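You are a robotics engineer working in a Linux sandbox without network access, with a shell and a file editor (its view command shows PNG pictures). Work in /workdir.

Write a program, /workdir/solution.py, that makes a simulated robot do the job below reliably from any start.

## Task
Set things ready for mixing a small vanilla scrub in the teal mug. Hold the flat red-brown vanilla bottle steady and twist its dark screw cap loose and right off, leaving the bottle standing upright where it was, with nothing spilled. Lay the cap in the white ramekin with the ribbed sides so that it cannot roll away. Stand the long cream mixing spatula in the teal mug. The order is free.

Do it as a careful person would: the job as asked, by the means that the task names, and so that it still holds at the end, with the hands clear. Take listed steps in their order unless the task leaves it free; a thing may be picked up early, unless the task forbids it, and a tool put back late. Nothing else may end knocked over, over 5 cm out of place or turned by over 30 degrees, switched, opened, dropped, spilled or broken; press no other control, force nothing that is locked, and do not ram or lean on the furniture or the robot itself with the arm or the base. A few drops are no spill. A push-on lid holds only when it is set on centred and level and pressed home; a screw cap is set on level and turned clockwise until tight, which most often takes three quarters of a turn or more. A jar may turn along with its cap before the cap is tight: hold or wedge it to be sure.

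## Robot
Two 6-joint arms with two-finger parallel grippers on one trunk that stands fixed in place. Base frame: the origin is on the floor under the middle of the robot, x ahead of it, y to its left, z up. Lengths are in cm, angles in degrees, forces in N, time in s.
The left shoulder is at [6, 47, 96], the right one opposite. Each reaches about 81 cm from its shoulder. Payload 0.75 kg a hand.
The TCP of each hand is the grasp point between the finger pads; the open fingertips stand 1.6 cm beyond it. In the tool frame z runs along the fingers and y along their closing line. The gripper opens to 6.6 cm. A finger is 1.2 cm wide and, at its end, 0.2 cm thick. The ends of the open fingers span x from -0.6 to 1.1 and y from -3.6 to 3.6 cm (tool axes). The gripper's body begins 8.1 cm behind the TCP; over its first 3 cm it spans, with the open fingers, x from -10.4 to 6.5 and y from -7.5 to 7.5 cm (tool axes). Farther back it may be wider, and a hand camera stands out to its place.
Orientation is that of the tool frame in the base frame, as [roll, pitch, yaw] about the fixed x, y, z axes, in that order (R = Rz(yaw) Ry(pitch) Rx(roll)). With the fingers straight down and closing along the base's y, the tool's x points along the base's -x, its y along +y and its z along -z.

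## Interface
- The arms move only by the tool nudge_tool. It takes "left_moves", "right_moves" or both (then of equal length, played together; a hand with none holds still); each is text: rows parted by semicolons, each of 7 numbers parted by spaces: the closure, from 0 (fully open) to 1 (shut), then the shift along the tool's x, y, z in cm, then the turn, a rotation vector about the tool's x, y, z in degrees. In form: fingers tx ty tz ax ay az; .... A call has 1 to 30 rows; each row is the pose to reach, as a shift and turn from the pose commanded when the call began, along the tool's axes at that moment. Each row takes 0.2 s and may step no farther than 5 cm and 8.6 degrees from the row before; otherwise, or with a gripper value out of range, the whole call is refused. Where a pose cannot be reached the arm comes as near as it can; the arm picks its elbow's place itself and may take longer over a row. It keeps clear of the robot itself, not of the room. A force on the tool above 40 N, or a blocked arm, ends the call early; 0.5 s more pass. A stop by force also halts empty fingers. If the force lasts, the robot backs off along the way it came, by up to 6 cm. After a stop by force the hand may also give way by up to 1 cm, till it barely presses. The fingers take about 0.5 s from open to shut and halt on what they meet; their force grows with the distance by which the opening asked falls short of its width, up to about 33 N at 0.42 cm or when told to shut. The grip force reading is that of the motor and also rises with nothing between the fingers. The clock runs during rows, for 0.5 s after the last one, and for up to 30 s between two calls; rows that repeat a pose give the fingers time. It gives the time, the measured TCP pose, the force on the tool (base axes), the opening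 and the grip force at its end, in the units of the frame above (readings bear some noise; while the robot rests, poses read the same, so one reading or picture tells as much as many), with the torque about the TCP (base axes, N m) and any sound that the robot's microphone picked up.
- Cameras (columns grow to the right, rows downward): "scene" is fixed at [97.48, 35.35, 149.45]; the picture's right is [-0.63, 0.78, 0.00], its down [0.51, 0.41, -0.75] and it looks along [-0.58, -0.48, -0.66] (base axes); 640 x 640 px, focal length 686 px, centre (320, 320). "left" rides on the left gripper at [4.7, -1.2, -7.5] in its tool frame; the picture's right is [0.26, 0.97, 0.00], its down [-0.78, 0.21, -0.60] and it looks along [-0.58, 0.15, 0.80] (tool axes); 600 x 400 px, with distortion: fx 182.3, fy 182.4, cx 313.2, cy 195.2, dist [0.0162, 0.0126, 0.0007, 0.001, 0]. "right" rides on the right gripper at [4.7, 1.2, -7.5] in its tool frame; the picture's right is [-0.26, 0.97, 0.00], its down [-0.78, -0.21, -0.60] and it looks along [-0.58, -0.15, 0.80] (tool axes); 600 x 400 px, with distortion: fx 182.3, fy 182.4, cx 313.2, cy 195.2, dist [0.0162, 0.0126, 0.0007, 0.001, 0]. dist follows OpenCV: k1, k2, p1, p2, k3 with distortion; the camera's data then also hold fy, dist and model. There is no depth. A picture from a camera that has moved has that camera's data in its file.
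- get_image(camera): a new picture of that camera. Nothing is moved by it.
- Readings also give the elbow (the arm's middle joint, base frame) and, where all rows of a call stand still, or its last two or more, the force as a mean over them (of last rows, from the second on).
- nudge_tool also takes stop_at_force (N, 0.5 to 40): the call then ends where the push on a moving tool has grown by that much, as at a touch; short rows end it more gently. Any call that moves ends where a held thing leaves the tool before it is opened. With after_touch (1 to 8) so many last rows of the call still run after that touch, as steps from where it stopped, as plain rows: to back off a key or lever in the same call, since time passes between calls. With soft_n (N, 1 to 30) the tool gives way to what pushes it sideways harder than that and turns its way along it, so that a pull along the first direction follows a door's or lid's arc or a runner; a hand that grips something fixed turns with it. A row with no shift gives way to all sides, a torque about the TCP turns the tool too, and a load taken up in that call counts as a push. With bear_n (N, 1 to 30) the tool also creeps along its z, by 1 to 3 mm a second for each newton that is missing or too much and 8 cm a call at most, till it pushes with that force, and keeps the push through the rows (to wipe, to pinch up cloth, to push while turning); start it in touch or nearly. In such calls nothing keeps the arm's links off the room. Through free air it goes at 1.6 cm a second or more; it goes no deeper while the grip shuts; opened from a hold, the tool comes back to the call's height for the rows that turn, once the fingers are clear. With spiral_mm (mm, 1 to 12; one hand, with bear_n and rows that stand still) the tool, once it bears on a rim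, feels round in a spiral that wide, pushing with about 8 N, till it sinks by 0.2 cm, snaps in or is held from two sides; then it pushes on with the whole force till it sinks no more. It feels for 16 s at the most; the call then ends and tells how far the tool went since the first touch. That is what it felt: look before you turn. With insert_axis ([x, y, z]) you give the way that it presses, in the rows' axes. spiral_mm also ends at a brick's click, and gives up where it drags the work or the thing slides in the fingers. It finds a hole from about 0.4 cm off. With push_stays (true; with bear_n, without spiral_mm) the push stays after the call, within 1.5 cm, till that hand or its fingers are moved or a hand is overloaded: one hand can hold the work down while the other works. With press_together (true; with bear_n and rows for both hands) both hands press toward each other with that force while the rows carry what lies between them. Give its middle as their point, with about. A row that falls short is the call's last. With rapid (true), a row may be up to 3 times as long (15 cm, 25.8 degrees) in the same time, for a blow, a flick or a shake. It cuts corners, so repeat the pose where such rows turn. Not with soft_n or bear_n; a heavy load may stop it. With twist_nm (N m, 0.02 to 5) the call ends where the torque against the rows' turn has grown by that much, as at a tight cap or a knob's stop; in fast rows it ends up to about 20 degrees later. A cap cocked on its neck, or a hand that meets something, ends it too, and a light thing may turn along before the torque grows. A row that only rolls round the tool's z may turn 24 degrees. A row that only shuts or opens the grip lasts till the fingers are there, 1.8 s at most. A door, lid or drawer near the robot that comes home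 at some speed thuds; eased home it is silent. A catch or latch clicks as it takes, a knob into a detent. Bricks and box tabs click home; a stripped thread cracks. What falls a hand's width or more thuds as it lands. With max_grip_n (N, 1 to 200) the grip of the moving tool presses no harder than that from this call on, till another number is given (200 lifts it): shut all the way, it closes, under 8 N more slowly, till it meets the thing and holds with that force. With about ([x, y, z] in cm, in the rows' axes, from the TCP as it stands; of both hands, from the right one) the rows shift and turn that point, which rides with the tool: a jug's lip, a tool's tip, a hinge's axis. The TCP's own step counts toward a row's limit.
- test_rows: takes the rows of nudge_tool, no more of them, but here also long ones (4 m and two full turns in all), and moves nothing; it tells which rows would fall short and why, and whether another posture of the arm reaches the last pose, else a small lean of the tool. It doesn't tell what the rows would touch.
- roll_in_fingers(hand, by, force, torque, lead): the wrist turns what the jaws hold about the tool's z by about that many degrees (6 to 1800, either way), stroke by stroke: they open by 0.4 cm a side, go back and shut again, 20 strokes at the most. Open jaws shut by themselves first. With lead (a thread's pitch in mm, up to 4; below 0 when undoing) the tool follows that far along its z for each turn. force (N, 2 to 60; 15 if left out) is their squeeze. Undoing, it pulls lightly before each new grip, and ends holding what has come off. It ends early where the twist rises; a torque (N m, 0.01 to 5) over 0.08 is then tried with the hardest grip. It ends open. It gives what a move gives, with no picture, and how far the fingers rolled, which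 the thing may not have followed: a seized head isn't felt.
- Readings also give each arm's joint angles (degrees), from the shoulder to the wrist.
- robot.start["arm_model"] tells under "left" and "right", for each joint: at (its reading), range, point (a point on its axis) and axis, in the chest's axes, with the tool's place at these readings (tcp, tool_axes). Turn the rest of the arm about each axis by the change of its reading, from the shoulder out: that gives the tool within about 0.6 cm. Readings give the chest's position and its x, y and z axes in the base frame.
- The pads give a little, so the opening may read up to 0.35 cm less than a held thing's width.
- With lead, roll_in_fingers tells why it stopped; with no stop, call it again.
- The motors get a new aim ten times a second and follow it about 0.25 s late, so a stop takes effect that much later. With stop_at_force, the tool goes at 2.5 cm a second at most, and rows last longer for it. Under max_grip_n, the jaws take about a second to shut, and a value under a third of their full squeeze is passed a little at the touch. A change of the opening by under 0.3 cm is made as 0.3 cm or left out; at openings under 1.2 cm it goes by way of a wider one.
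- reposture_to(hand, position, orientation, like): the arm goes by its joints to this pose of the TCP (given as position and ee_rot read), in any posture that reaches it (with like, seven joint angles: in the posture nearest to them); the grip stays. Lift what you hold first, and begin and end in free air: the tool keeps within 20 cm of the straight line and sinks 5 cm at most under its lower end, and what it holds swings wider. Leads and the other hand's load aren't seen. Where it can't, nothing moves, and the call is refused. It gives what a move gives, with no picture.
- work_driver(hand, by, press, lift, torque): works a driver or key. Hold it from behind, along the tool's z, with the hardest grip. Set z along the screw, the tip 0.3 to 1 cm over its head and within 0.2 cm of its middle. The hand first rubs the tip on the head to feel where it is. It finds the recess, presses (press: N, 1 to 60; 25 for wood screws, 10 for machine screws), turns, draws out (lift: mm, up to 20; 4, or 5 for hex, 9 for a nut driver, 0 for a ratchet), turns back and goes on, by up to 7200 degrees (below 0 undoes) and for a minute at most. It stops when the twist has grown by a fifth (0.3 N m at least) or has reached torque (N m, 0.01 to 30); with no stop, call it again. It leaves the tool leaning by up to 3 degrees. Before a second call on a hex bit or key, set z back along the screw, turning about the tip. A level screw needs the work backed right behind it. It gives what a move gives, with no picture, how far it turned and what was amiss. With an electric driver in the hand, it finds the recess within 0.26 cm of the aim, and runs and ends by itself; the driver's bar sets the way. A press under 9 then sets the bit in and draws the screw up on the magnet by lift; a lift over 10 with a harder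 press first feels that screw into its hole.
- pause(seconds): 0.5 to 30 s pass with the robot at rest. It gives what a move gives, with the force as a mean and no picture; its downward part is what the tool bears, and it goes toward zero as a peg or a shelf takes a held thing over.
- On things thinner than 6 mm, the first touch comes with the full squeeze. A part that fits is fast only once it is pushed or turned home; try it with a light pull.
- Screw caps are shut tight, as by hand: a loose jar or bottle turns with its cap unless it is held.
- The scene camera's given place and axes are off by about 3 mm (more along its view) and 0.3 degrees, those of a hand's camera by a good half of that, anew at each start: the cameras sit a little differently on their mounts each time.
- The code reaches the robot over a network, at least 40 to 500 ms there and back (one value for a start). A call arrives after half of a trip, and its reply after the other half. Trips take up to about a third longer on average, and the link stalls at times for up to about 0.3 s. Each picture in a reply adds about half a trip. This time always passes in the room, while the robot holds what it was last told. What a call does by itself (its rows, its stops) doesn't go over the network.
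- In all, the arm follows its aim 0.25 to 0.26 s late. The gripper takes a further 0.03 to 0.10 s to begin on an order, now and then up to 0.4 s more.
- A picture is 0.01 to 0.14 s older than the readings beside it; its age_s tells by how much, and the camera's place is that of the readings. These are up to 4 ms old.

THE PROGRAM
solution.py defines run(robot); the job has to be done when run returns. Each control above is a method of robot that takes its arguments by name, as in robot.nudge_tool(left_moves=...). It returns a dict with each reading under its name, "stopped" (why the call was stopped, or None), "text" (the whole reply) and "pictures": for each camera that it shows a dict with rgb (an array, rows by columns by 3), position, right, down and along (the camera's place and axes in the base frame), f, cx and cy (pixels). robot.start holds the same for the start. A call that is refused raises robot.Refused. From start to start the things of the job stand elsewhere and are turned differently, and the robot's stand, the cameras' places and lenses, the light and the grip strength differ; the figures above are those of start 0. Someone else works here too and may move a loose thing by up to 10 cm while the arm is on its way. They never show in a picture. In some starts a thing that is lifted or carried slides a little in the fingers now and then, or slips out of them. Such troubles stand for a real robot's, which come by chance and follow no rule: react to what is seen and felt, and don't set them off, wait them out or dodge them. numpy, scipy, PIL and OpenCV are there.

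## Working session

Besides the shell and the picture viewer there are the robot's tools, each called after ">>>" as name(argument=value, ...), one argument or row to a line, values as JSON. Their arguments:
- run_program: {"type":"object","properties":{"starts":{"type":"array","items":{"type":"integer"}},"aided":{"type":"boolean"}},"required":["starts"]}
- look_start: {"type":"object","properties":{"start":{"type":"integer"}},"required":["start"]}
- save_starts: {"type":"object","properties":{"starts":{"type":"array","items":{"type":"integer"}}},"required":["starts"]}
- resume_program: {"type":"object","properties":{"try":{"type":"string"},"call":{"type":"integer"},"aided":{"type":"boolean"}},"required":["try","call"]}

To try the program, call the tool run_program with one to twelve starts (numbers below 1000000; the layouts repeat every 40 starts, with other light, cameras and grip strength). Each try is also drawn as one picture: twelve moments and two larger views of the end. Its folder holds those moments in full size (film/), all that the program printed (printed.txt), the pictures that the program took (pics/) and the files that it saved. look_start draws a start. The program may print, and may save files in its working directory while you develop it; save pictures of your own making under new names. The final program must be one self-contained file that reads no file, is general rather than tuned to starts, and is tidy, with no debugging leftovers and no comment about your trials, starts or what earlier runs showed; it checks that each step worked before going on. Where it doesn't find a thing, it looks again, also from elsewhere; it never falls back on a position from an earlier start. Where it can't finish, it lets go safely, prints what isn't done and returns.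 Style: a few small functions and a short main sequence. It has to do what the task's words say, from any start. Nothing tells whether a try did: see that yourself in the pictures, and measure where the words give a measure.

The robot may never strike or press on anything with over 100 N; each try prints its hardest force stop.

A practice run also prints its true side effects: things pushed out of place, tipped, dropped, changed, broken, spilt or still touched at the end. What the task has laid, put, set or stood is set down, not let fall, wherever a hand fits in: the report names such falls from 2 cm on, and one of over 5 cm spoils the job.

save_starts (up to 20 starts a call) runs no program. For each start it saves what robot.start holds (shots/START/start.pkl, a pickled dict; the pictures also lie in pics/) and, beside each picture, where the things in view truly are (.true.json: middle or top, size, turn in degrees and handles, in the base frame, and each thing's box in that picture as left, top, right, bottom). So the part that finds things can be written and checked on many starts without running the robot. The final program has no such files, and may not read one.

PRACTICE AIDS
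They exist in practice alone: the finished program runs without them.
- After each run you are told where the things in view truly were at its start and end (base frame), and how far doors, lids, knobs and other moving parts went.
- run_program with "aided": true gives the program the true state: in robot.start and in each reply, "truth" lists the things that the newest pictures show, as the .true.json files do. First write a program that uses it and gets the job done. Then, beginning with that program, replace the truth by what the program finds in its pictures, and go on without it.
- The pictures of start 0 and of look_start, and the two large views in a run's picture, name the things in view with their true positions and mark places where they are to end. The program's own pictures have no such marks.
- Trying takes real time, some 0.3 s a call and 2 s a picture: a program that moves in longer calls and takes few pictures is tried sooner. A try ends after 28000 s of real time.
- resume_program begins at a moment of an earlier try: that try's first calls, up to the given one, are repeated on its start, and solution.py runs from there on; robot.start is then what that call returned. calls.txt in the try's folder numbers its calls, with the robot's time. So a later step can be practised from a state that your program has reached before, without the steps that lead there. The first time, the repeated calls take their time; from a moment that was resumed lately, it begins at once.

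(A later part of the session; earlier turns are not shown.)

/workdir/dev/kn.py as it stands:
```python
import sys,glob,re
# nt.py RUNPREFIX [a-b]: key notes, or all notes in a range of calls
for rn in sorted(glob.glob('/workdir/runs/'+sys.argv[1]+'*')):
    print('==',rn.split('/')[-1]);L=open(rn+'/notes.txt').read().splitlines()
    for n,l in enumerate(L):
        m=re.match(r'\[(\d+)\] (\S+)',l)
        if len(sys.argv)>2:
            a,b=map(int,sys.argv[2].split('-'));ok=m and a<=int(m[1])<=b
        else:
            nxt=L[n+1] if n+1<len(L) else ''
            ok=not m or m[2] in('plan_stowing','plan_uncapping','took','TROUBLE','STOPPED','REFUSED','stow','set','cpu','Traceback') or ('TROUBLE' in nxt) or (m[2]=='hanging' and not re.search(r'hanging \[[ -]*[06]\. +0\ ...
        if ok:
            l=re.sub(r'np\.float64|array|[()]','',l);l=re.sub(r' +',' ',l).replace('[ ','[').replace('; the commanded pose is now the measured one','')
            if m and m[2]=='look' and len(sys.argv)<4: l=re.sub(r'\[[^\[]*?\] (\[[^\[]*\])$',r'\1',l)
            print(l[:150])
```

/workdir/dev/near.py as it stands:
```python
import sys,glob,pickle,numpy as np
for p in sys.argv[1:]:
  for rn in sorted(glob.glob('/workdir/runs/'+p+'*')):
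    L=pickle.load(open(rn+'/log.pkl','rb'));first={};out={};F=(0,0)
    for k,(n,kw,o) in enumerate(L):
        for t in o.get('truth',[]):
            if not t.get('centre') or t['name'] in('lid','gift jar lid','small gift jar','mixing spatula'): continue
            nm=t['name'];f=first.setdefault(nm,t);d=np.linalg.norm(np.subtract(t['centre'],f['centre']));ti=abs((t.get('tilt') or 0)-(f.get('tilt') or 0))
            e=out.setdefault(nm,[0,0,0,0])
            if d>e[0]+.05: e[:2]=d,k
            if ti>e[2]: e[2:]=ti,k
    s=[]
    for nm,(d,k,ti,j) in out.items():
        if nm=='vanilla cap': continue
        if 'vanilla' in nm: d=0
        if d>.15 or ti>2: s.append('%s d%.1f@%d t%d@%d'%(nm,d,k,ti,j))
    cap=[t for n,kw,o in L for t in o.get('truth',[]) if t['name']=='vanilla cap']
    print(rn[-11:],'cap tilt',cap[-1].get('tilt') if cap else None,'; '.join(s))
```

>>> run_program(
  starts=[63,66,67,70,71,73,74,77,78],
  aided=true,
)

```text
start 63: the program ran to its end; ended at 401 s after 199 calls; force stops 0; side effects: none; picture: runs/027_start63/film.png
truly, at the start (base frame, cm): vanilla extract bottle middle [43.6, -4.9, 81.1], turned -41.0 degrees; vanilla cap middle [43.6, -4.9, 85.8], turned -41.0 degrees; table ramekin top [35.1, 2.8, 76.8], turned 122.0 degrees; mixing spatula middle [51.6, 9.5, 76.2], turned 138.0 degrees; mug middle [64.7, -11.5, 80.7], turned 27.0 degrees; lid middle [48.8, 24.1, 83.4], turned -25.0 degrees; ramekin middle [35.1, 2.8, 78.3], turned 122.0 degrees; eucalyptus oil bottle middle [48.8, 24.1, 80.0], turned -25.0 degrees; gift jar lid middle [60.5, 18.1, 81.1], turned -45.0 degrees; gift jar lid middle [57.6, 31.5, 81.1], turned -5.0 degrees; small gift jar middle [60.5, 18.1, 78.8], turned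 -45.0 degrees; small gift jar middle [57.6, 31.5, 78.8], turned -5.0 degrees
truly, at the end (base frame, cm): vanilla extract bottle middle [43.7, -5.4, 81.1], turned -40.0 degrees; vanilla cap middle [35.9, 3.0, 77.5], turned 98.0 degrees; table ramekin top [35.2, 2.6, 76.8], turned 122.0 degrees; mixing spatula middle [65.0, -11.8, 83.9], turned -166.0 degrees; mug middle [64.7, -11.5, 80.7], turned 27.0 degrees; lid middle [48.8, 24.1, 83.4], turned -25.0 degrees; eucalyptus oil bottle middle [48.8, 24.1, 80.0], turned -25.0 degrees; gift jar lid middle [57.6, 31.5, 81.1], turned -5.0 degrees; small gift jar middle [57.6, 31.5, 78.8], turned -5.0 degrees; gift jar lid middle [60.5, 18.1, 81.1], turned -45.0 degrees; ramekin middle [35.2, 2.6, 78.3], turned 122.0 degrees; small gift jar middle [60.5, 18.1, 78.8], turned -45.0 degrees
Done.

start 66: the program ran to its end; ended at 362 s after 202 calls; force stops 0; side effects: none; picture: runs/027_start66/film.png
truly, at the start (base frame, cm): vanilla extract bottle middle [55.6, 2.9, 81.1], turned 94.0 degrees; vanilla cap middle [55.6, 2.9, 85.8], turned 94.0 degrees; table ramekin top [35.9, 6.3, 76.8], turned -27.0 degrees; mixing spatula middle [42.1, 18.0, 76.2], turned 102.0 degrees; mug middle [62.1, -9.1, 80.7], turned 163.0 degrees; lid middle [48.8, 24.0, 83.4], turned -25.0 degrees; ramekin middle [35.9, 6.3, 78.3], turned -27.0 degrees; eucalyptus oil bottle middle [48.8, 24.0, 80.0], turned -25.0 degrees; gift jar lid middle [60.5, 18.0, 81.1], turned -45.0 degrees; gift jar lid middle [57.6, 31.5, 81.1], turned -5.0 degrees; small gift jar middle [60.5, 18.0, 78.8], turned -45.0 degrees; small gift jar middle [57.6, 31.5, 78.8], turned -5.0 degrees; lid middle [71.8, 13.1, 83.4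], turned -60.0 degrees
truly, at the end (base frame, cm): vanilla extract bottle middle [55.7, 2.8, 81.1], turned 94.0 degrees; vanilla cap middle [36.6, 6.8, 77.5], turned 53.0 degrees; table ramekin top [35.8, 6.2, 76.8], turned -28.0 degrees; mixing spatula middle [62.3, -11.0, 83.9], turned 45.0 degrees; mug middle [62.1, -9.1, 80.7], turned 163.0 degrees; lid middle [48.8, 24.0, 83.4], turned -25.0 degrees; eucalyptus oil bottle middle [48.8, 24.0, 80.0], turned -25.0 degrees; gift jar lid middle [57.6, 31.5, 81.1], turned -5.0 degrees; small gift jar middle [57.6, 31.5, 78.8], turned -5.0 degrees; ramekin middle [35.8, 6.2, 78.3], turned -28.0 degrees; gift jar lid middle [60.5, 18.0, 81.1], turned -45.0 degrees; small gift jar middle [60.5, 18.0, 78.8], turned -45.0 degrees
truly, parts that move: dial turns from 0 (shut) to 355 (open) degrees: 0 at the start, 0 to 0 on the way, 0 at the end
Done.

start 67: the program ran to its end; ended at 379 s after 234 calls; force stops 0; side effects: none; picture: runs/027_start67/film.png
truly, at the start (base frame, cm): vanilla extract bottle middle [56.7, 8.6, 81.1], turned 144.0 degrees; vanilla cap middle [56.7, 8.6, 85.8], turned 144.0 degrees; table ramekin top [32.0, 2.8, 76.8], turned -102.0 degrees; mixing spatula middle [52.1, 16.8, 76.2], turned 45.0 degrees; mug middle [41.6, -5.9, 80.7], turned 31.0 degrees; lid middle [48.8, 24.0, 83.4], turned -25.0 degrees; ramekin middle [32.0, 2.8, 78.3], turned -102.0 degrees; eucalyptus oil bottle middle [48.8, 24.0, 80.0], turned -25.0 degrees; gift jar lid middle [60.5, 18.0, 81.1], turned -45.0 degrees; gift jar lid middle [57.6, 31.5, 81.1], turned -5.0 degrees; small gift jar middle [60.5, 18.0, 78.8], turned -45.0 degrees; small gift jar middle [57.6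, 31.5, 78.8], turned -5.0 degrees; lid middle [71.8, 13.1, 83.4], turned -60.0 degrees
truly, at the end (base frame, cm): vanilla extract bottle middle [56.9, 8.5, 81.1], turned 144.0 degrees; vanilla cap middle [32.3, 2.9, 77.5], turned -175.0 degrees; table ramekin top [32.0, 2.8, 76.8], turned -102.0 degrees; mixing spatula middle [39.9, -4.9, 83.9], turned -83.0 degrees; mug middle [41.6, -5.9, 80.7], turned 32.0 degrees; lid middle [48.8, 24.0, 83.4], turned -25.0 degrees; eucalyptus oil bottle middle [48.8, 24.0, 80.0], turned -25.0 degrees; gift jar lid middle [57.6, 31.5, 81.1], turned -5.0 degrees; small gift jar middle [57.6, 31.5, 78.8], turned -5.0 degrees; gift jar lid middle [60.5, 18.0, 81.1], turned -45.0 degrees; ramekin middle [32.0, 2.8, 78.3], turned -102.0 degrees; small gift jar middle [60.5, 18.0, 78.8], turned -45.0 degrees
truly, parts that move: dial turns from 0 (shut) to 355 (open) degrees: 0 at the start, 0 to 0 on the way, 0 at the end
Trouble: the spatula is not seen in the mug
Done.

start 70: the program ran to its end; ended at 318 s after 187 calls; force stops 0; side effects: none; picture: runs/027_start70/film.png
truly, at the start (base frame, cm): vanilla extract bottle middle [33.6, 4.6, 81.1], turned 43.0 degrees; vanilla cap middle [33.6, 4.6, 85.8], turned 43.0 degrees; table ramekin top [24.7, 9.0, 76.8], turned 92.0 degrees; mixing spatula middle [42.3, 0.9, 76.2], turned 97.0 degrees; mug middle [31.7, -8.7, 80.7], turned -103.0 degrees; gift jar lid middle [55.5, 0.0, 81.1], turned -90.0 degrees; lid middle [60.0, -11.5, 83.4], turned -105.0 degrees; ramekin middle [24.7, 9.0, 78.3], turned 92.0 degrees; lid middle [51.5, 12.5, 83.4], turned -70.0 degrees; small gift jar middle [55.5, 0.0, 78.8], turned -90.0 degrees;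 tea tree oil bottle middle [60.0, -11.5, 80.0], turned -105.0 degrees; lid middle [63.5, -18.5, 83.4], turned -80.0 degrees; eucalyptus oil bottle middle [51.5, 12.5, 80.0], turned -70.0 degrees; lavender oil bottle middle [63.5, -18.5, 80.0], turned -80.0 degrees; gift jar lid middle [63.0, 11.5, 81.1], turned -50.0 degrees; small gift jar middle [63.0, 11.5, 78.8], turned -50.0 degrees
truly, at the end (base frame, cm): vanilla extract bottle middle [33.0, 4.3, 81.1], turned 46.0 degrees; vanilla cap middle [24.1, 9.5, 77.5], turned 142.0 degrees; table ramekin top [24.7, 9.0, 76.8], turned 92.0 degrees; mixing spatula middle [32.2, -5.0, 83.9], turned -92.0 degrees; mug middle [31.7, -8.7, 80.7], turned -103.0 degrees; lid middle [51.5, 12.5, 83.4], turned -70.0 degrees; ramekin middle [24.7, 9.0, 78.3], turned 92.0 degrees; eucalyptus oil bottle middle [51.5, 12.5, 80.0], turned -70.0 degrees; metal screw band middle [58.5, -35.1, 76.8], turned -60.0 degrees; lid middle [63.5, -18.5, 83.4], turned -80.0 degrees; flat metal lid middle [58.5, -35.2, 76.1], turned -76.0 degrees; lid middle [60.0, -11.5, 83.4], turned -105.0 degrees; honey bottle middle [61.6, -45.9, 78.8], turned -66.0 degrees; lavender oil bottle middle [63.5, -18.5, 80.0], turned -80.0 degrees; tea tree oil bottle middle [60.0, -11.5, 80.0], turned -105.0 degrees; gift jar lid middle [63.0, 11.5, 81.1], turned -50.0 degrees
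Trouble: the cap is not seen in the ramekin
Done.

start 71: the program ran to its end; ended at 399 s after 246 calls; force stops 0; side effects: none; picture: runs/027_start71/film.png
truly, at the start (base frame, cm): vanilla extract bottle middle [51.5, -2.6, 81.1], turned -149.0 degrees; vanilla cap middle [51.5, -2.6, 85.8], turned -149.0 degrees; table ramekin top [35.5, 9.2, 76.8], turned -110.0 degrees; mixing spatula middle [53.1, 11.7, 76.2], turned 157.0 degrees; mug middle [60.5, -16.3, 80.7], turned 136.0 degrees; ramekin middle [35.5, 9.2, 78.3], turned -110.0 degrees; lid middle [48.8, 24.0, 83.4], turned -25.0 degrees; eucalyptus oil bottle middle [48.8, 24.0, 80.0], turned -25.0 degrees; gift jar lid middle [60.5, 18.0, 81.1], turned -45.0 degrees; gift jar lid middle [57.6, 31.5, 81.1], turned -5.0 degrees; small gift jar middle [60.5, 18.0, 78.8], turned -45.0 degrees; small gift jar middle [57.6, 31.5, 78.8], turned -5.0 degrees
truly, at the end (base frame, cm): vanilla extract bottle middle [51.7, -2.5, 81.1], turned -149.0 degrees; vanilla cap middle [35.6, 9.6, 77.5], turned -171.0 degrees; table ramekin top [35.5, 9.2, 76.8], turned -109.0 degrees; mixing spatula middle [63.8, -17.5, 83.9], turned 175.0 degrees; mug middle [60.5, -16.3, 80.7], turned 136.0 degrees; lid middle [48.8, 24.0, 83.4], turned -25.0 degrees; eucalyptus oil bottle middle [48.8, 24.0, 80.0], turned -25.0 degrees; gift jar lid middle [57.6, 31.5, 81.1], turned -5.0 degrees; ramekin middle [35.5, 9.2, 78.3], turned -109.0 degrees; gift jar lid middle [60.5, 18.0, 81.1], turned -45.0 degrees; small gift jar middle [60.5, 18.0, 78.8], turned -45.0 degrees
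truly, parts that move: dial turns from 0 (shut) to 355 (open) degrees: 0 at the start, 0 to 0 on the way, 0 at the end
Trouble: the spatula is no longer where it was
Done.

start 73: the program ran to its end; ended at 379 s after 225 calls; force stops 0; side effects: none; picture: runs/027_start73/film.png
truly, at the start (base frame, cm): vanilla extract bottle middle [46.0, 16.0, 81.1], turned 71.0 degrees; vanilla cap middle [46.0, 16.0, 85.8], turned 71.0 degrees; table ramekin top [32.7, 1.5, 76.8], turned 50.0 degrees; mixing spatula middle [56.5, 8.4, 76.2], turned -43.0 degrees; mug middle [53.0, -11.8, 80.7], turned 154.0 degrees; ramekin middle [32.7, 1.5, 78.3], turned 50.0 degrees; lid middle [48.8, 24.1, 83.4], turned -25.0 degrees; eucalyptus oil bottle middle [48.8, 24.1, 80.0], turned -25.0 degrees; gift jar lid middle [57.6, 31.5, 81.1], turned -5.0 degrees; gift jar lid middle [60.5, 18.1, 81.1], turned -45.0 degrees; small gift jar middle [57.6, 31.5, 78.8], turned -5.0 degrees; small gift jar middle [60.5, 18.1, 78.8], turned -45.0 degrees
truly, at the end (base frame, cm): vanilla extract bottle middle [46.5, 16.1, 81.1], turned 70.0 degrees; vanilla cap middle [32.3, 1.6, 77.5], turned 168.0 degrees; table ramekin top [32.7, 1.5, 76.8], turned 50.0 degrees; mixing spatula middle [54.3, -10.6, 83.9], turned -87.0 degrees; mug middle [53.0, -11.8, 80.7], turned 154.0 degrees; lid middle [48.8, 24.1, 83.4], turned -25.0 degrees; eucalyptus oil bottle middle [48.8, 24.1, 80.0], turned -25.0 degrees; gift jar lid middle [57.6, 31.5, 81.1], turned -5.0 degrees; small gift jar middle [57.6, 31.5, 78.8], turned -5.0 degrees; gift jar lid middle [60.5, 18.1, 81.1], turned -45.0 degrees; ramekin middle [32.7, 1.5, 78.3], turned 50.0 degrees; small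 gift jar middle [60.5, 18.1, 78.8], turned -45.0 degrees
truly, parts that move: dial turns from 0 (shut) to 355 (open) degrees: 0 at the start, 0 to 0 on the way, 0 at the end
Trouble: the spatula is no longer where it was
Trouble: the spatula is not seen in the mug
Done.

start 74: the program ran to its end; ended at 350 s after 218 calls; force stops 0; side effects: none; picture: runs/027_start74/film.png
truly, at the start (base frame, cm): vanilla extract bottle middle [51.8, 5.3, 81.1], turned -19.0 degrees; vanilla cap middle [51.8, 5.3, 85.8], turned -19.0 degrees; table ramekin top [35.9, 1.3, 76.8], turned -96.0 degrees; mixing spatula middle [52.1, 16.8, 76.2], turned 45.0 degrees; mug middle [61.7, -17.8, 80.7], turned -58.0 degrees; lid middle [48.8, 24.0, 83.4], turned -25.0 degrees; eucalyptus oil bottle middle [48.8, 24.0, 80.0], turned -25.0 degrees; gift jar lid middle [57.6, 31.5, 81.1], turned -5.0 degrees; ramekin middle [35.9, 1.3, 78.3], turned -96.0 degrees; gift jar lid middle [60.5, 18.0, 81.1], turned -45.0 degrees; small gift jar middle [57.6, 31.5, 78.8], turned -5.0 degrees; small gift jar middle [60.5, 18.0, 78.8], turned -45.0 degrees; lid middle [71.8, 13.1, 83.4], turned -60.0 degrees; dial middle [67.2, 42.4, 80.8], turned to 0.0 degrees (shut 0.0, open 355.0); tea tree oil bottle middle [71.8, 13.1, 80.0], turned -60.0 degrees
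truly, at the end (base frame, cm): vanilla extract bottle middle [52.1, 5.5, 81.1], turned -18.0 degrees; vanilla cap middle [36.2, 2.1, 77.5], turned -44.0 degrees; table ramekin top [35.9, 1.3, 76.8], turned -95.0 degrees; mixing spatula middle [59.6, -18.0, 83.9], turned 55.0 degrees; mug middle [61.7, -17.8, 80.7], turned -58.0 degrees; lid middle [48.8, 24.0, 83.4], turned -25.0 degrees; eucalyptus oil bottle middle [48.8, 24.0, 80.0], turned -25.0 degrees; gift jar lid middle [57.6, 31.5, 81.1], turned -5.0 degrees; small gift jar middle [57.6, 31.5, 78.8], turned -5.0 degrees; gift jar lid middle [60.5, 18.0, 81.1], turned -45.0 degrees; ramekin middle [35.9, 1.3, 78.3], turned -95.0 degrees; small gift jar middle [60.5, 18.0, 78.8], turned -45.0 degrees
truly, parts that move: dial turns from 0 (shut) to 355 (open) degrees: 0 at the start, 0 to 0 on the way, 0 at the end
Trouble: the spatula is not seen in the mug
Done.

start 77: the program ran to its end; ended at 546 s after 319 calls; force stops 2, the hardest at 41 N; side effects: none; picture: runs/027_start77/film.png
truly, at the start (base frame, cm): vanilla extract bottle middle [42.8, 13.8, 81.1], turned 150.0 degrees; vanilla cap middle [42.8, 13.8, 85.8], turned 150.0 degrees; table ramekin top [32.5, 18.7, 76.8], turned 40.0 degrees; mixing spatula middle [46.6, 29.9, 76.2], turned -60.0 degrees; mug middle [64.5, 11.6, 80.7], turned -122.0 degrees; lid middle [48.8, 38.2, 83.4], turned -25.0 degrees; ramekin middle [32.5, 18.7, 78.3], turned 40.0 degrees; eucalyptus oil bottle middle [48.8, 38.2, 80.0], turned -25.0 degrees; gift jar lid middle [60.5, 32.2, 81.1], turned -45.0 degrees; gift jar lid middle [57.6, 45.6, 81.1], turned -5.0 degrees; small gift jar middle [60.5, 32.2, 78.8], turned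 -45.0 degrees; small gift jar middle [57.6, 45.6, 78.8], turned -5.0 degrees; lid middle [71.8, 27.2, 83.4], turned -60.0 degrees
truly, at the end (base frame, cm): vanilla extract bottle middle [43.6, 13.4, 81.1], turned 149.0 degrees; vanilla cap middle [32.5, 18.2, 77.5], turned 28.0 degrees; table ramekin top [32.5, 18.7, 76.8], turned 40.0 degrees; mixing spatula middle [63.5, 12.6, 83.8], turned 20.0 degrees; mug middle [64.5, 11.6, 80.7], turned -122.0 degrees; lid middle [48.8, 38.2, 83.4], turned -25.0 degrees; ramekin middle [32.5, 18.7, 78.3], turned 40.0 degrees; eucalyptus oil bottle middle [48.8, 38.2, 80.0], turned -25.0 degrees; gift jar lid middle [60.5, 32.2, 81.1], turned -45.0 degrees; gift jar lid middle [57.6, 45.6, 81.1], turned -5.0 degrees; small gift jar middle [60.5, 32.2, 78.8], turned -45.0 degrees; small gift jar middle [57.6, 45.6, 78.8], turned -5.0 degrees
truly, parts that move: dial turns from 0 (shut) to 355 (open) degrees: 0 at the start, 0 to 0 on the way, 0 at the end
Trouble: the left arm was stopped: stopped in row 5 (left hand): the held thing left the tool; the commanded pose is now the measured one
Trouble: no clear way to carry the bottle
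Trouble: the left arm cannot reach where it should go
Done.

start 78: the program ran to its end; ended at 553 s after 271 calls; force stops 0; side effects: none; picture: runs/027_start78/film.png
truly, at the start (base frame, cm): vanilla extract bottle middle [41.7, 9.1, 81.1], turned -163.0 degrees; vanilla cap middle [41.7, 9.1, 85.8], turned -163.0 degrees; table ramekin top [36.5, -1.1, 76.8], turned 8.0 degrees; mixing spatula middle [52.1, 16.8, 76.2], turned 45.0 degrees; mug middle [56.3, -14.1, 80.7], turned -102.0 degrees; ramekin middle [36.5, -1.1, 78.3], turned 8.0 degrees; lid middle [48.8, 24.0, 83.4], turned -25.0 degrees; eucalyptus oil bottle middle [48.8, 24.0, 80.0], turned -25.0 degrees; gift jar lid middle [60.5, 18.0, 81.1], turned -45.0 degrees; gift jar lid middle [57.6, 31.5, 81.1], turned -5.0 degrees; small gift jar middle [60.5, 18.0, 78.8], turned -45.0 degrees; small gift jar middle [57.6, 31.5, 78.8], turned -5.0 degrees
truly, at the end (base frame, cm): vanilla extract bottle middle [41.9, 9.1, 81.1], turned -163.0 degrees; vanilla cap middle [36.2, -1.3, 77.5], turned -145.0 degrees; table ramekin top [36.5, -1.1, 76.8], turned 8.0 degrees; mixing spatula middle [54.7, -12.9, 83.9], turned 18.0 degrees; mug middle [56.3, -14.1, 80.7], turned -102.0 degrees; lid middle [48.8, 24.0, 83.4], turned -25.0 degrees; eucalyptus oil bottle middle [48.8, 24.0, 80.0], turned -25.0 degrees; gift jar lid middle [57.6, 31.5, 81.1], turned -5.0 degrees; small gift jar middle [57.6, 31.5, 78.8], turned -5.0 degrees; gift jar lid middle [60.4, 18.0, 81.1], turned -45.0 degrees; ramekin middle [36.5, -1.1, 78.3], turned 8.0 degrees; small gift jar middle [60.4, 18.0, 78.8], turned -45.0 degrees
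truly, parts that move: dial turns from 0 (shut) to 355 (open) degrees: 0 at the start, 0 to 0 on the way, 0 at the end
Trouble: the left arm was stopped: stopped in row 2 (left hand): the held thing left the tool; the commanded pose is now the measured one
Trouble: the right arm was stopped: stopped in row 10 (right hand): the held thing left the tool; the commanded pose is now the measured one
Done.
```

```bash
cd /workdir/dev; python near.py 027; python kn.py 027_start77; python kn.py 027_start78; grep -H "_in " ../runs/027*/notes.txt | sed 's/..\/runs\///;s/notes.txt//' | grep -v put_in | cut -c1-70
```

```text
027_start63 cap tilt 0 ramekin d0.2@121 t0@0
027_start66 cap tilt 0 
027_start67 cap tilt 0 
027_start70 cap tilt 0 
027_start71 cap tilt 0 
027_start73 cap tilt 0 
027_start74 cap tilt 0 
027_start77 cap tilt 0 
027_start78 cap tilt 0 
== 027_start77
[29] plan_uncapping 45.9 'right', 4.6, 75.0, [0., 0., 0.], True
[45] took capped 4.54 [-0.13 0.04 -0.07 -0.06 0.09 0.33] ext [42.8, 13.8, 81.2] 150.0 cap [42.8, 13.8, 85.8] 150.0 pat [46.6, 29.9, 76.2] -60.0
[120] stow [0.16 0.02 -0.09 0.2 -0.11 0.2 ] ext [43.4, 13.6, 81.1] 149.0 cap [32.6, 18.2, 78.3] 28.0 pat [46.6, 29.9, 76.2] -60.0
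[128] plan_stowing 17.7 spatula 'left', -8.0, 40.0, None, None
[142] STOPPED nudge_tool stopped in row 3 left hand: the force on the tool passed its limit at 40 N the readings are from after the stop
[143] took spatula 1.29 [-0.1 0.07 -0.44 -0.04 -0.73 -0.69] ext [43.4, 13.6, 81.1] 149.0 cap [32.5, 18.2, 77.5] 28.0 pat [46.6, 29.9, 76.3] -61.0
[144] STOPPED nudge_tool stopped in row 5 left hand: the held thing left the tool
[144] TROUBLE the left arm was stopped: stopped in row 5 left hand: the held thing left the tool
[177] plan_stowing 16.8 spatula 'left', -8.0, 40.0, None, None
[187] STOPPED nudge_tool stopped in row 4 left hand: the force on the tool passed its limit at 41 N the readings are from after the stop
[188] took spatula 1.34 [-0.04 0.36 0.08 0.18 -0.37 0.25] ext [43.4, 13.6, 81.1] 149.0 cap [32.5, 18.2, 77.5] 28.0 pat [46.7, 30.3, 76.3] -59.0
[208] stow [-0.06 0.04 -0.21 0.32 -0.14 -0.15] ext [43.4, 13.6, 81.1] 149.0 cap [32.5, 18.2, 77.5] 28.0 pat [63.5, 12.3, 85.5] 22.0
[229] took bottle 4.54 [0.1 0.02 0.17 -0.03 0. -0.09] ext [43.4, 13.7, 81.2] 149.0 cap [32.5, 18.2, 77.5] 28.0 pat [63.5, 12.6, 83.8] 20.0
[229] TROUBLE no clear way to carry the bottle
[234] set [0.15 -0.15 0.13 -0.22 -0.49 0.01] 4.54 ext [43.6, 13.5, 81.1] 149.0 cap [32.5, 18.2, 77.5] 28.0 pat [63.5, 12.6, 83.8] 20.0
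[279] took bottle 4.54 [0.08 -0.13 0.08 -0.16 0.1 -0.12] ext [43.6, 13.4, 81.1] 149.0 cap [32.5, 18.2, 77.5] 28.0 pat [63.5, 12.6, 83.8] 20.0
[280] TROUBLE the left arm cannot reach where it should go
[285] set [0. 0.02 -0. 0.01 -0.04 0.05] 4.54 ext [43.6, 13.5, 81.1] 149.0 cap [32.5, 18.2, 77.5] 28.0 pat [63.5, 12.6, 83.8] 20.0
[319] cpu 41
== 027_start78
[29] plan_uncapping 112.2 'left', 4.6, 60.0, [-7., -1., -30.], True
[40] took capped 4.56 [0.09 -0.06 -0.03 0.06 -0.03 0.15] ext [41.8, 9.0, 81.1] -163.0 cap [41.8, 9.0, 85.8] -163.0 pat [52.1, 16.8, 76.2] 45.0
[45] set [0.25 -0.15 -0.07 -0.55 -0.22 0.41] 4.56 ext [35.2, 7.6, 81.1] 167.0 cap [35.1, 7.7, 85.8] 167.0 pat [52.1, 16.8, 76.2] 45.0
[102] set [0.09 -0.07 -0.06 -0.24 -0.03 0.16] 4.56 ext [41.8, 9.0, 81.1] -163.0 cap [32.5, -29.9, 107.0] 168.0 pat [52.1, 16.8, 76.2] 45.0
[121] stow [0.14 0.08 0.17 0.35 -0.26 -0.21] ext [41.9, 9.1, 81.1] -163.0 cap [36.4, -0.9, 78.4] -139.0 pat [52.1, 16.8, 76.2] 45.0
[129] plan_stowing 60.2 spatula 'left', -4.0, 0.0, None, [-8., -0., -30.]
[140] took spatula 1.14 [0.06 0. -0.04 -0.09 -0.5 -0.39] ext [41.9, 9.1, 81.1] -163.0 cap [36.2, -1.3, 77.5] -145.0 pat [52.3, 16.7, 76.3] 44.0
[144] put_in inf 46.2 [44. 17. 76.28]
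[146] STOPPED nudge_tool stopped in row 2 left hand: the held thing left the tool
[146] TROUBLE the left arm was stopped: stopped in row 2 left hand: the held thing left the tool
[179] plan_stowing 9.3 spatula 'right', -6.0, 40.0, None, None
[191] took spatula 1.25 [0.17 0.05 -0.08 0.42 -0.18 -0.27] ext [41.9, 9.1, 81.1] -163.0 cap [36.2, -1.3, 77.5] -145.0 pat [40.7, 15.7, 76.3] 23.0
[192] STOPPED nudge_tool stopped in row 10 right hand: the held thing left the tool
[192] TROUBLE the right arm was stopped: stopped in row 10 right hand: the held thing left the tool
[225] plan_stowing 6.1 spatula 'right', -5.0, 40.0, None, None
[240] took spatula 1.18 [0.17 0.27 -0.02 0.26 -0.74 0.4 ] ext [41.9, 9.1, 81.1] -163.0 cap [36.2, -1.3, 77.5] -145.0 pat [38.7, 14.7, 76.3] 23.0
[261] stow [0.01 0.03 0. -0.17 0.06 -0.03] ext [41.9, 9.1, 81.1] -163.0 cap [36.2, -1.3, 77.5] -145.0 pat [54.8, -13.2, 85.1] 22.0
[271] cpu 82
027_start63/:[128] cap_in right 0.09571883
027_start63/:[198] spatula_in right 0.8203651
027_start66/:[135] cap_in right 0.0983361
027_start66/:[201] spatula_in right 0.8778208
027_start67/:[135] cap_in right 0.078480646
027_start67/:[206] spatula_in left 0.4323817
027_start67/:[206] spatula_in scene 0.15462634
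027_start67/:[209] spatula_in scene 0.109453104
027_start67/:[209] cap_in scene 0.118367195
027_start67/:[233] spatula_in scene 0.11361442
027_start67/:[233] spatula_in left 0.11754248
027_start67/:[233] spatula_in left 0.13842338
027_start67/:[233] spatula_in left 0.3277372
027_start67/:[233] spatula_in scene 0.14216124
027_start67/:[233] spatula_in right 0.86024886
027_start70/:[119] cap_in right 0.028523266
027_start70/:[119] cap_in scene 0.009433091
027_start70/:[122] cap_in scene 0.009826839
027_start70/:[146] cap_in scene 0.012442559
027_start70/:[146] cap_in left 0.12545425
027_start70/:[186] spatula_in right 0.76299185
027_start71/:[140] cap_in left 0.12025821
027_start71/:[155] cap_in scene 0.009523392
027_start71/:[179] cap_in scene 0.009672523
027_start71/:[179] cap_in left 0.12268913
027_start71/:[245] spatula_in right 0.74390346
027_start73/:[117] cap_in left 0.11744928
027_start73/:[132] cap_in scene 0.030425683
027_start73/:[156] cap_in scene 0.030520216
027_start73/:[156] cap_in left 0.11336428
027_start73/:[197] spatula_in left 0.36305845
027_start73/:[197] spatula_in scene 0.5419744
027_start73/:[200] spatula_in scene 0.75135195
027_start73/:[200] cap_in scene 0.02891983
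027_start73/:[224] cap_in scene 0.029063087
027_start73/:[224] cap_in left 0.10593343
027_start74/:[122] cap_in left 0.1379959
027_start74/:[190] spatula_in right 0.1834405
027_start74/:[190] spatula_in scene 0.47997224
027_start74/:[193] spatula_in scene 0.53207755
027_start74/:[193] cap_in scene 0.10124922
027_start74/:[217] spatula_in scene 0.5109888
027_start74/:[217] spatula_in left 0
027_start74/:[217] spatula_in left 0
027_start74/:[217] spatula_in left 0
027_start74/:[217] spatula_in scene 0.50571316
027_start74/:[217] spatula_in right 0.88977975
027_start77/:[128] cap_in left 0.12573501
027_start77/:[153] cap_in scene 0.09009361
027_start77/:[216] spatula_in left 0.2284627
027_start77/:[216] spatula_in scene 0.86358315
027_start77/:[242] spatula_in scene 0.8516643
027_start77/:[242] cap_in scene 0.08403823
027_start77/:[294] spatula_in scene 0.8424227
027_start77/:[294] cap_in scene 0.082763195
027_start78/:[129] cap_in right 0.13830084
027_start78/:[155] cap_in scene 0.0028831065
027_start78/:[179] cap_in scene 0.0029237866
027_start78/:[179] cap_in left 0.115330696
027_start78/:[201] cap_in scene 0.0064510107
027_start78/:[225] cap_in scene 0.006571293
027_start78/:[225] cap_in left 0.10789889
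027_start78/:[270] spatula_in right 0.48421562
027_start78/:[270] spatula_in scene 0.59593046
```

```bash
cd /workdir; wc -l src/*; cat dev/mk.sh; cat src/g_steps.py
```

```text
  175 src/a_geometry.py
  325 src/b_vision.py
  140 src/c_arm.py
  136 src/d_map.py
  188 src/e_bench.py
  308 src/f_plan.py
  389 src/g_steps.py
 1661 total
#!/bin/bash
# mk.sh [final | extra files...]
cd /workdir
python - "$@" <<'P'
import sys,glob
parts=[open(f).read().rstrip('\n') for f in sorted(glob.glob('src/[a-y]_*.py'))]
if sys.argv[1:]!=['final']: parts+=[open(f'dev/{n}.py').read().strip('\n') for n in sys.argv[1:]+['wrap']]
open('solution.py','w').write('\n\n\n'.join(parts)+'\n')
P
python -m py_compile solution.py && wc -l solution.py
# ---------------------------------------------------------------- handling things

BACKWARD = ((APPROACH, .3), (0, APPROACH), (4, 4), (4, .3), (0, 3))
UPWARD = ((3.5, 6), (0, APPROACH), (4, 4), (APPROACH, .3), (0, 3))


def come_up(bench, arm, grasp, path):
    bench.last_grasp = grasp
    arm.grip(grasp.opening)
    bench.travel(arm, path[0])


def touch_down(arm, pose):
    """Lower the fingertips to a pose and on, till the table holds them back."""
    with contextlib.suppress(Stopped):
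        for depth in (.6, 1, 1.4):
            arm.glide(pose.moved(-depth * UP), .4)
            note('touch', depth, arm.tool().p[2] - pose.p[2], _P.log[-1][2][arm.side + '_contact_force'])
            if arm.tool().p[2] - pose.p[2] + depth > .3:
                return


def draw_along(arm, goal):
    """Slide the fingertips over the table to a pose; a stop by force takes the push off them."""
    for _ in range(2):
        with contextlib.suppress(Stopped):
            arm.glide(goal.moved((arm.tool().p - goal.p) * UP), .4)
            return touch_down(arm, arm.tool().moved(.25 * UP))
    raise Trouble(f"the {arm.side} hand sticks on the table")


def take(bench, arm, thing, grasp):
    """Shut the fingers on a thing, having looked on the way that it is still there."""
    come_up(bench, arm, grasp, reach(bench, arm, thing, grasp)[1])
    bench.check()
    flat = grasp.pose.p[2] < 2.5
    for back, within in ((APPROACH / 2, .4), (.5 * flat, .15)):
        bench.look(arm, thing)
        arm.settle((thing.pose @ grasp.pose).back(back), within=within)
    bench.look(arm, thing)
    if flat:
        touch_down(arm, thing.pose @ grasp.pose)
        if grasp.then:
            draw_along(arm, thing.pose @ grasp.then)
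    else:
        arm.settle(thing.pose @ grasp.pose)
    note('at', (thing.pose @ grasp.pose).offset_to(arm.tool()))
    arm.grip(0)
    note('took', thing.shape, arm.opening, (thing.pose @ grasp.pose).offset_to(arm.tool()), tr())
    if abs(arm.opening - grasp.width) > .75:
        raise Trouble(f"the {arm.side} hand missed the {thing.shape}")
    arm.load, arm.grasp = thing, replace(grasp.square or grasp, width=arm.opening)


def still_held(arm):
    if arm.opening < .6:
        raise Trouble(f"the {arm.load.shape} slipped out of the {arm.side} hand")


def lift(arm, height, pace=1.5):
    """Raise a hand by up to some height, as far as its arm reaches without being stretched."""
    for rise in np.arange(height, .9, -1):
        path = arm.line_to(arm.tool().moved(rise * UP), pace)
        if path and (rise <= 3 or path[-1][2] > min(arm.q[2], 40)):
            return arm.follow(path)


def set_down(arm, goal):
    """Lower what a hand holds till the table bears it or the fingertips; the fingers stay shut."""
    at = goal @ arm.grasp.pose
    lowest = max(-.3, TABLE - .1 - at.place(FINGER)[:, 2].min())
    with contextlib.suppress(Stopped):
        for height in lowest + np.array([1.5, .7, 0]):
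            before = arm.tool().p[2] - at.p[2]
            arm.glide(at.moved(height * UP), .4)
            if arm.tool().p[2] - at.p[2] > max(height + .6, before - .3):
                break
    note('set', goal.offset_to(arm.load.pose), arm.opening, tr())
    arm.relax()
    still_held(arm)
    arm.load.pose = on_table(*arm.load.pose.p[:2], bearing(arm.load.pose.R[:, 0]))
    arm.load, arm.grasp = None, replace(arm.grasp, pose=arm.load.pose.inverse() @ arm.tool())


def let_go(bench, arm, opening, retreats=BACKWARD):
    """Open a hand and draw it away on a straight line: the first clear one of some (back, up) steps."""
    arm.load = None
    arm.relax()
    arm.grip(opening)
    ways = []
    for rank, (back, rise) in enumerate(retreats):
        goal = arm.tool().back(back).moved(rise * UP)
        if path := arm.line_to(goal, 1):
            ways.append((.8 * rank + 7 * np.exp(-bench.rooms(arm, path, leeway=ON_TABLE)).mean(), goal))
    if not ways:
        raise Trouble(f"the {arm.side} hand cannot draw back")
    note('let_go', np.array([w[0] for w in ways]))
    arm.glide(ranked(ways)[0][1])


def swung(bench, arm):
    """Check on a held thing, and tell if it now hangs otherwise in the fingers than was thought."""
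    still_held(arm)
    if arm.load.shape != "spatula":
        return False
    pose = hanging([bench.picture(camera) for camera in ("scene", *SIDE)], arm.load, arm.tool())
    if pose:
        arm.load.pose = pose
        arm.grasp = replace(arm.grasp, pose=pose.inverse() @ arm.tool(), square=arm.grasp.square or arm.grasp)
    return bool(pose)


def lay_aside(bench, arm, site=None):
    """Lay a flat thing on a site, or on any free one, with its drooping end first."""
    thing, level = arm.load, arm.grasp.square or arm.grasp
    places = [(0, site)] if site else sites(bench, thing, range(-180, 180, 30), 4)

    def appraise(place):
        cost, path = reach(bench, arm, thing, level, place)
        hangs, lies = (bulk_balls(thing.shape, place @ level.pose @ g.pose.inverse())[:, :3] for g in (arm.grasp, level))
        above = (place @ level.pose).moved((lies - hangs)[hangs[:, 2].argmin()] + 3 * UP)
        found = arm.postures(above, path[-1]) if cost < np.inf else []
        return (cost, (place, found[0])) if found else (np.inf, None)

    plan = cheapest(places, appraise)[1]
    if not plan:
        raise Trouble(f"no place to lay the {thing.shape} down")
    bench.travel(arm, plan[1])
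    arm.grasp = level
    set_down(arm, plan[0])
    let_go(bench, arm, level.opening)
    bench.rest()


def watch(bench, arm, vessel):
    """Make sure that a vessel is still in its place, by the first camera that has it in sight."""
    seen = vessel in bench.check()
    if not seen and arm.partner.closure < 1:
        seen = in_sight(bench.uncovered(bench.look(arm.partner, vessel), vessel), vessel)
    bench.look(arm, None if seen else vessel)


def stow(bench, arm, at, over):
    """Carry a held thing over its vessel and, if it still hangs as planned, lower it in and leave it."""
    name = arm.load.shape
    vessel = bench.things[VESSELS[name]]
    within = at.moved(-vessel.pose.p)
    bench.tried.add(name)
    bench.travel(arm, over)
    if swung(bench, arm):
        return
    for height, pace in ((SHAPES[vessel.shape].bulk[3], 1.5), (2, 1)):
        watch(bench, arm, vessel)
        arm.settle(within.moved(vessel.pose.p + height * UP), pace, within=.25)
    bench.check()
    bench.look(arm)
    arm.glide(within.moved(vessel.pose.p), .4)
    note('stow', within.moved(vessel.pose.p).offset_to(arm.tool()), tr())
    still_held(arm)
    let_go(bench, arm, arm.grasp.width + (1.6 if name == "spatula" else .6), UPWARD)
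    arm.grip(WIDEST)
    del bench.things[name]
    bench.stowed.add(name)
    views = [bench.look(arm), bench.picture("scene")]
    bench.travel(arm, REST)
    if not bench.in_vessel(views, name):
        bench.stowed.remove(name)
        raise Trouble(f"the {name} is not seen in the {vessel.shape}")


def put_in(bench, name):
    """Bring a thing into its vessel, by way of the table and the other hand if need be."""
    for _ in range(7):
        if name in bench.stowed:
            return
        thing = bench.things[name]
        arm = bench.carrying(thing)
        if not arm:
            plan = plan_stowing(bench, thing)
            if not plan:
                move_bottle(bench, *plan_making_way(bench, thing))
                continue
            arm, grasp = plan
            take(bench, arm, thing, grasp)
            lift(arm, 12)
        swung(bench, arm)
        cost, plan = stowing(bench, arm, thing, arm.grasp.pose)
        extra, detour = relay(bench, thing, [(0, arm, arm.grasp, None)]) if cost > AWKWARD else (np.inf, None)
        note('put_in %.1f %.1f' % (cost, extra), detour and detour[-1].p)
        if plan and cost <= extra:
            stow(bench, arm, *plan)
        else:
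            lay_aside(bench, arm, detour and detour[-1])
    raise Trouble(f"no way to bring the {name} to the {VESSELS[name]}")


# ---------------------------------------------------------------- the bottle

def carry_low(bench, arm, goal):
    """Move the upright bottle to another place, close over the table."""
    height = low_carry(bench, arm, arm.load, arm.grasp, arm.q, goal)[1]
    if not height:
        raise Trouble("no clear way to carry the bottle")
    arm.settle(arm.tool().moved(height * UP), .5, within=.4)
    still_held(arm)
    arm.glide((goal @ arm.grasp.pose).moved(height * UP), .8)
    still_held(arm)
    set_down(arm, goal)


def move_bottle(bench, arm, grasp, site, keep_hold=False):
    """Take the bottle and stand it on a site, which may be its own."""
    bottle = bench.things["bottle"]
    stays = site is bottle.pose
    take(bench, arm, bottle, grasp)
    bench.home = bench.home or bottle.pose
    if not stays:
        carry_low(bench, arm, site)
    arm.load = None
    if not keep_hold:
        let_go(bench, arm, grasp.opening)
        bench.rest()


def hold_bottle(bench, bottle):
    """Take hold of the bottle where it stands or, if the hands cannot both work there, close by."""
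    for _ in range(3):
        holder, grasp, site, ready = plan_uncapping(bench, bottle)
        move_bottle(bench, holder, grasp, site, ready)
        if ready:
            return holder
    raise Trouble("no way to hold the bottle and turn its cap")


def press_down(holder, bottle):
    """Keep the held bottle on the table, so that it cannot tilt in the fingers."""
    holder.glide((bottle.pose @ holder.grasp.pose).moved(-.6 * UP), .3)


def gives_way(arm):
    """Pull lightly at the cap, and tell if it parts from the bottle in the other hand."""
    start, before = arm.tool(), arm.tool().p[2] - arm.partner.tool().p[2]
    with contextlib.suppress(Stopped):
        arm.glide(start.moved(1.4 * UP), .35)
    parted = arm.tool().p[2] - arm.partner.tool().p[2] - before
    note('pull %.2f' % parted, arm.tool().p - start.p, arm.opening, tr())
    if parted < .55:
        arm.glide(start, .4)
    return parted >= .55


def twist_off(bench, arm, bottle, grasp):
    """Turn the cap stroke by stroke till it comes away in the fingers."""
    holder = arm.partner
    for _ in range(24):
        drift = (holder.tool().p - bottle.pose.place(holder.grasp.pose.p)) * [1, 1, 0]
        start = Pose(bottle.pose.p + drift + (grasp.pose.p[2] + min(bench.unscrewed / 1200, .3)) * UP, grasp.pose.R)
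        arm.settle(start, 2.5, within=.2)
        arm.grip(0)
        note('stroke', bench.unscrewed, arm.opening, start.offset_to(arm.tool())[:3], tr())
        if bench.unscrewed > LEAST_TURN and 1.4 < arm.opening < BARE_NECK:
            bench.cap_is_off()
        if not BARE_NECK <= arm.opening < 2.55:
            raise Trouble(f"the {arm.side} hand missed the cap")
        arm.glide(arm.tool().moved(0, STROKE * UP), 2.5)
        bench.unscrewed += STROKE
        note('turned', start.offset_to(arm.tool())[:3], (bottle.pose @ holder.grasp.pose).offset_to(holder.tool())[:3], tr())
        if bench.unscrewed > LEAST_TURN and gives_way(arm):
            return
        arm.grip(3.8)
        if bench.unscrewed > LEAST_TURN:
            press_down(holder, bottle)
    raise Trouble("the cap does not come off")


def uncap(bench):
    bottle = bench.things["bottle"]
    if bottle.shape != "capped":
        return
    holder = hold_bottle(bench, bottle)
    press_down(holder, bottle)
    twists = picks(bench, bottle, TWISTS, on_table(*bottle.pose.p[:2]), [holder.partner])
    plan = twister(twists, holder, holder.balls())[1]
    if not plan:
        raise Trouble("no way to turn the cap")
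    arm, grasp, path = plan
    come_up(bench, arm, grasp, path)
    for back in (APPROACH / 2, 1.5):
        bench.look(arm)
        arm.settle((on_table(*bottle.pose.p[:2]) @ grasp.pose).back(back), within=.3)
    bench.look(arm)
    twist_off(bench, arm, bottle, grasp)
    cap = Thing("cap", Pose(arm.tool().p - (grasp.pose.p[2] - CAP_SEAT) * UP, np.eye(3)))
    held = replace(grasp, pose=cap.pose.inverse() @ arm.tool(), then=None)
    lift(arm, 2.5, .5)
    if arm.opening < BARE_NECK:
        raise Trouble(f"the cap slipped out of the {arm.side} hand")
    arm.load, arm.grasp, bench.things["cap"] = cap, held, cap
    bench.cap_is_off()
    beside = gaps([bench.things["ramekin"]], holder.balls()[:, :3]).min() < 5
    if beside or stowing(bench, arm, cap, held.pose)[0] > AWKWARD:
        bench.travel(arm, REST)
        release_bottle(bench)


def out_of_place(bench):
    offset = bench.things["bottle"].pose.offset_to(bench.home) if bench.home else np.zeros(6)
    return np.linalg.norm(offset / [1, 1, 1, 10, 10, 10]) > 1.5


def release_bottle(bench):
    """Let the holding hand go of the bottle: where the bottle was found, if that hand gets there."""
    bottle = bench.things["bottle"]
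    for arm in bench.free_arms():
        if arm.closure == 1:
            if out_of_place(bench) and low_carry(bench, arm, bottle, arm.grasp, arm.q, bench.home)[1]:
                arm.load = bottle
                carry_low(bench, arm, bench.home)
            let_go(bench, arm, arm.grasp.opening)
    bench.rest()


def put_back(bench):
    """Leave the bottle standing where it was found."""
    bottle = bench.things["bottle"]
    release_bottle(bench)
    if out_of_place(bench):
        plan = carrier(bench, bottle, bottle_picks(bench, bottle) + picks(bench, bottle, HOLDS), bench.home)[1]
        if not plan:
            raise Trouble("no way to put the bottle back")
        move_bottle(bench, *plan, bench.home)


# ---------------------------------------------------------------- the job

ATTEMPTS = 6


def back_off(bench):
    """After a trouble: free the hands of all but a safely held cap or spatula, and raise them."""
    bench.setbacks[bench.last_grasp] += 1
    for arm in sorted(bench.arms.values(), key=lambda arm: -arm.tool().p[2]):
        with contextlib.suppress(Trouble, bench.robot.Refused):
            if arm.load:
                arm.grip(0)
            if arm.load and arm.opening < .6:
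                bench.forget(arm.load)
                arm.load = None
            if arm.load and arm.load.shape in VESSELS:
                lift(arm, np.clip(TABLE + 27 - arm.tool().p[2], 0, 12))
            elif arm.tool().p[2] < TABLE + 20:
                if arm.load:
                    set_down(arm, on_table(*arm.load.pose.p[:2], bearing(arm.load.pose.R[:, 0])))
                let_go(bench, arm, max(arm.opening + 1.5, 3.6))
            if not arm.load:
                arm.grip(WIDEST)


def give_up(bench):
    """Lay down what the hands still hold, put the bottle back, and say what is not done."""
    for arm in bench.arms.values():
        with contextlib.suppress(Trouble, bench.robot.Refused):
            if arm.load:
                lay_aside(bench, arm)
    with contextlib.suppress(Trouble, bench.robot.Refused):
        if "bottle" in bench.things:
            put_back(bench)
    undone = [f"the {name} is not in the {vessel}" for name, vessel in VESSELS.items() if name not in bench.stowed]
    print("Not done:", "; ".join(undone) or "the bottle may not be back in its place")


def run(robot):
    bench = Bench(robot)
    for attempt in range(ATTEMPTS):
        try:
            bench.survey(spread=1 + attempt % 3 / 2)
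            if "cap" not in bench.stowed:
                uncap(bench)
                put_in(bench, "cap")
                put_back(bench)
            put_in(bench, "spatula")
            put_back(bench)
            bench.check()
            return print("Done.")
        except (Trouble, robot.Refused) as trouble:
            print(f"Trouble: {trouble}")
            note('TROUBLE', trouble)
            back_off(bench)
    give_up(bench)
```

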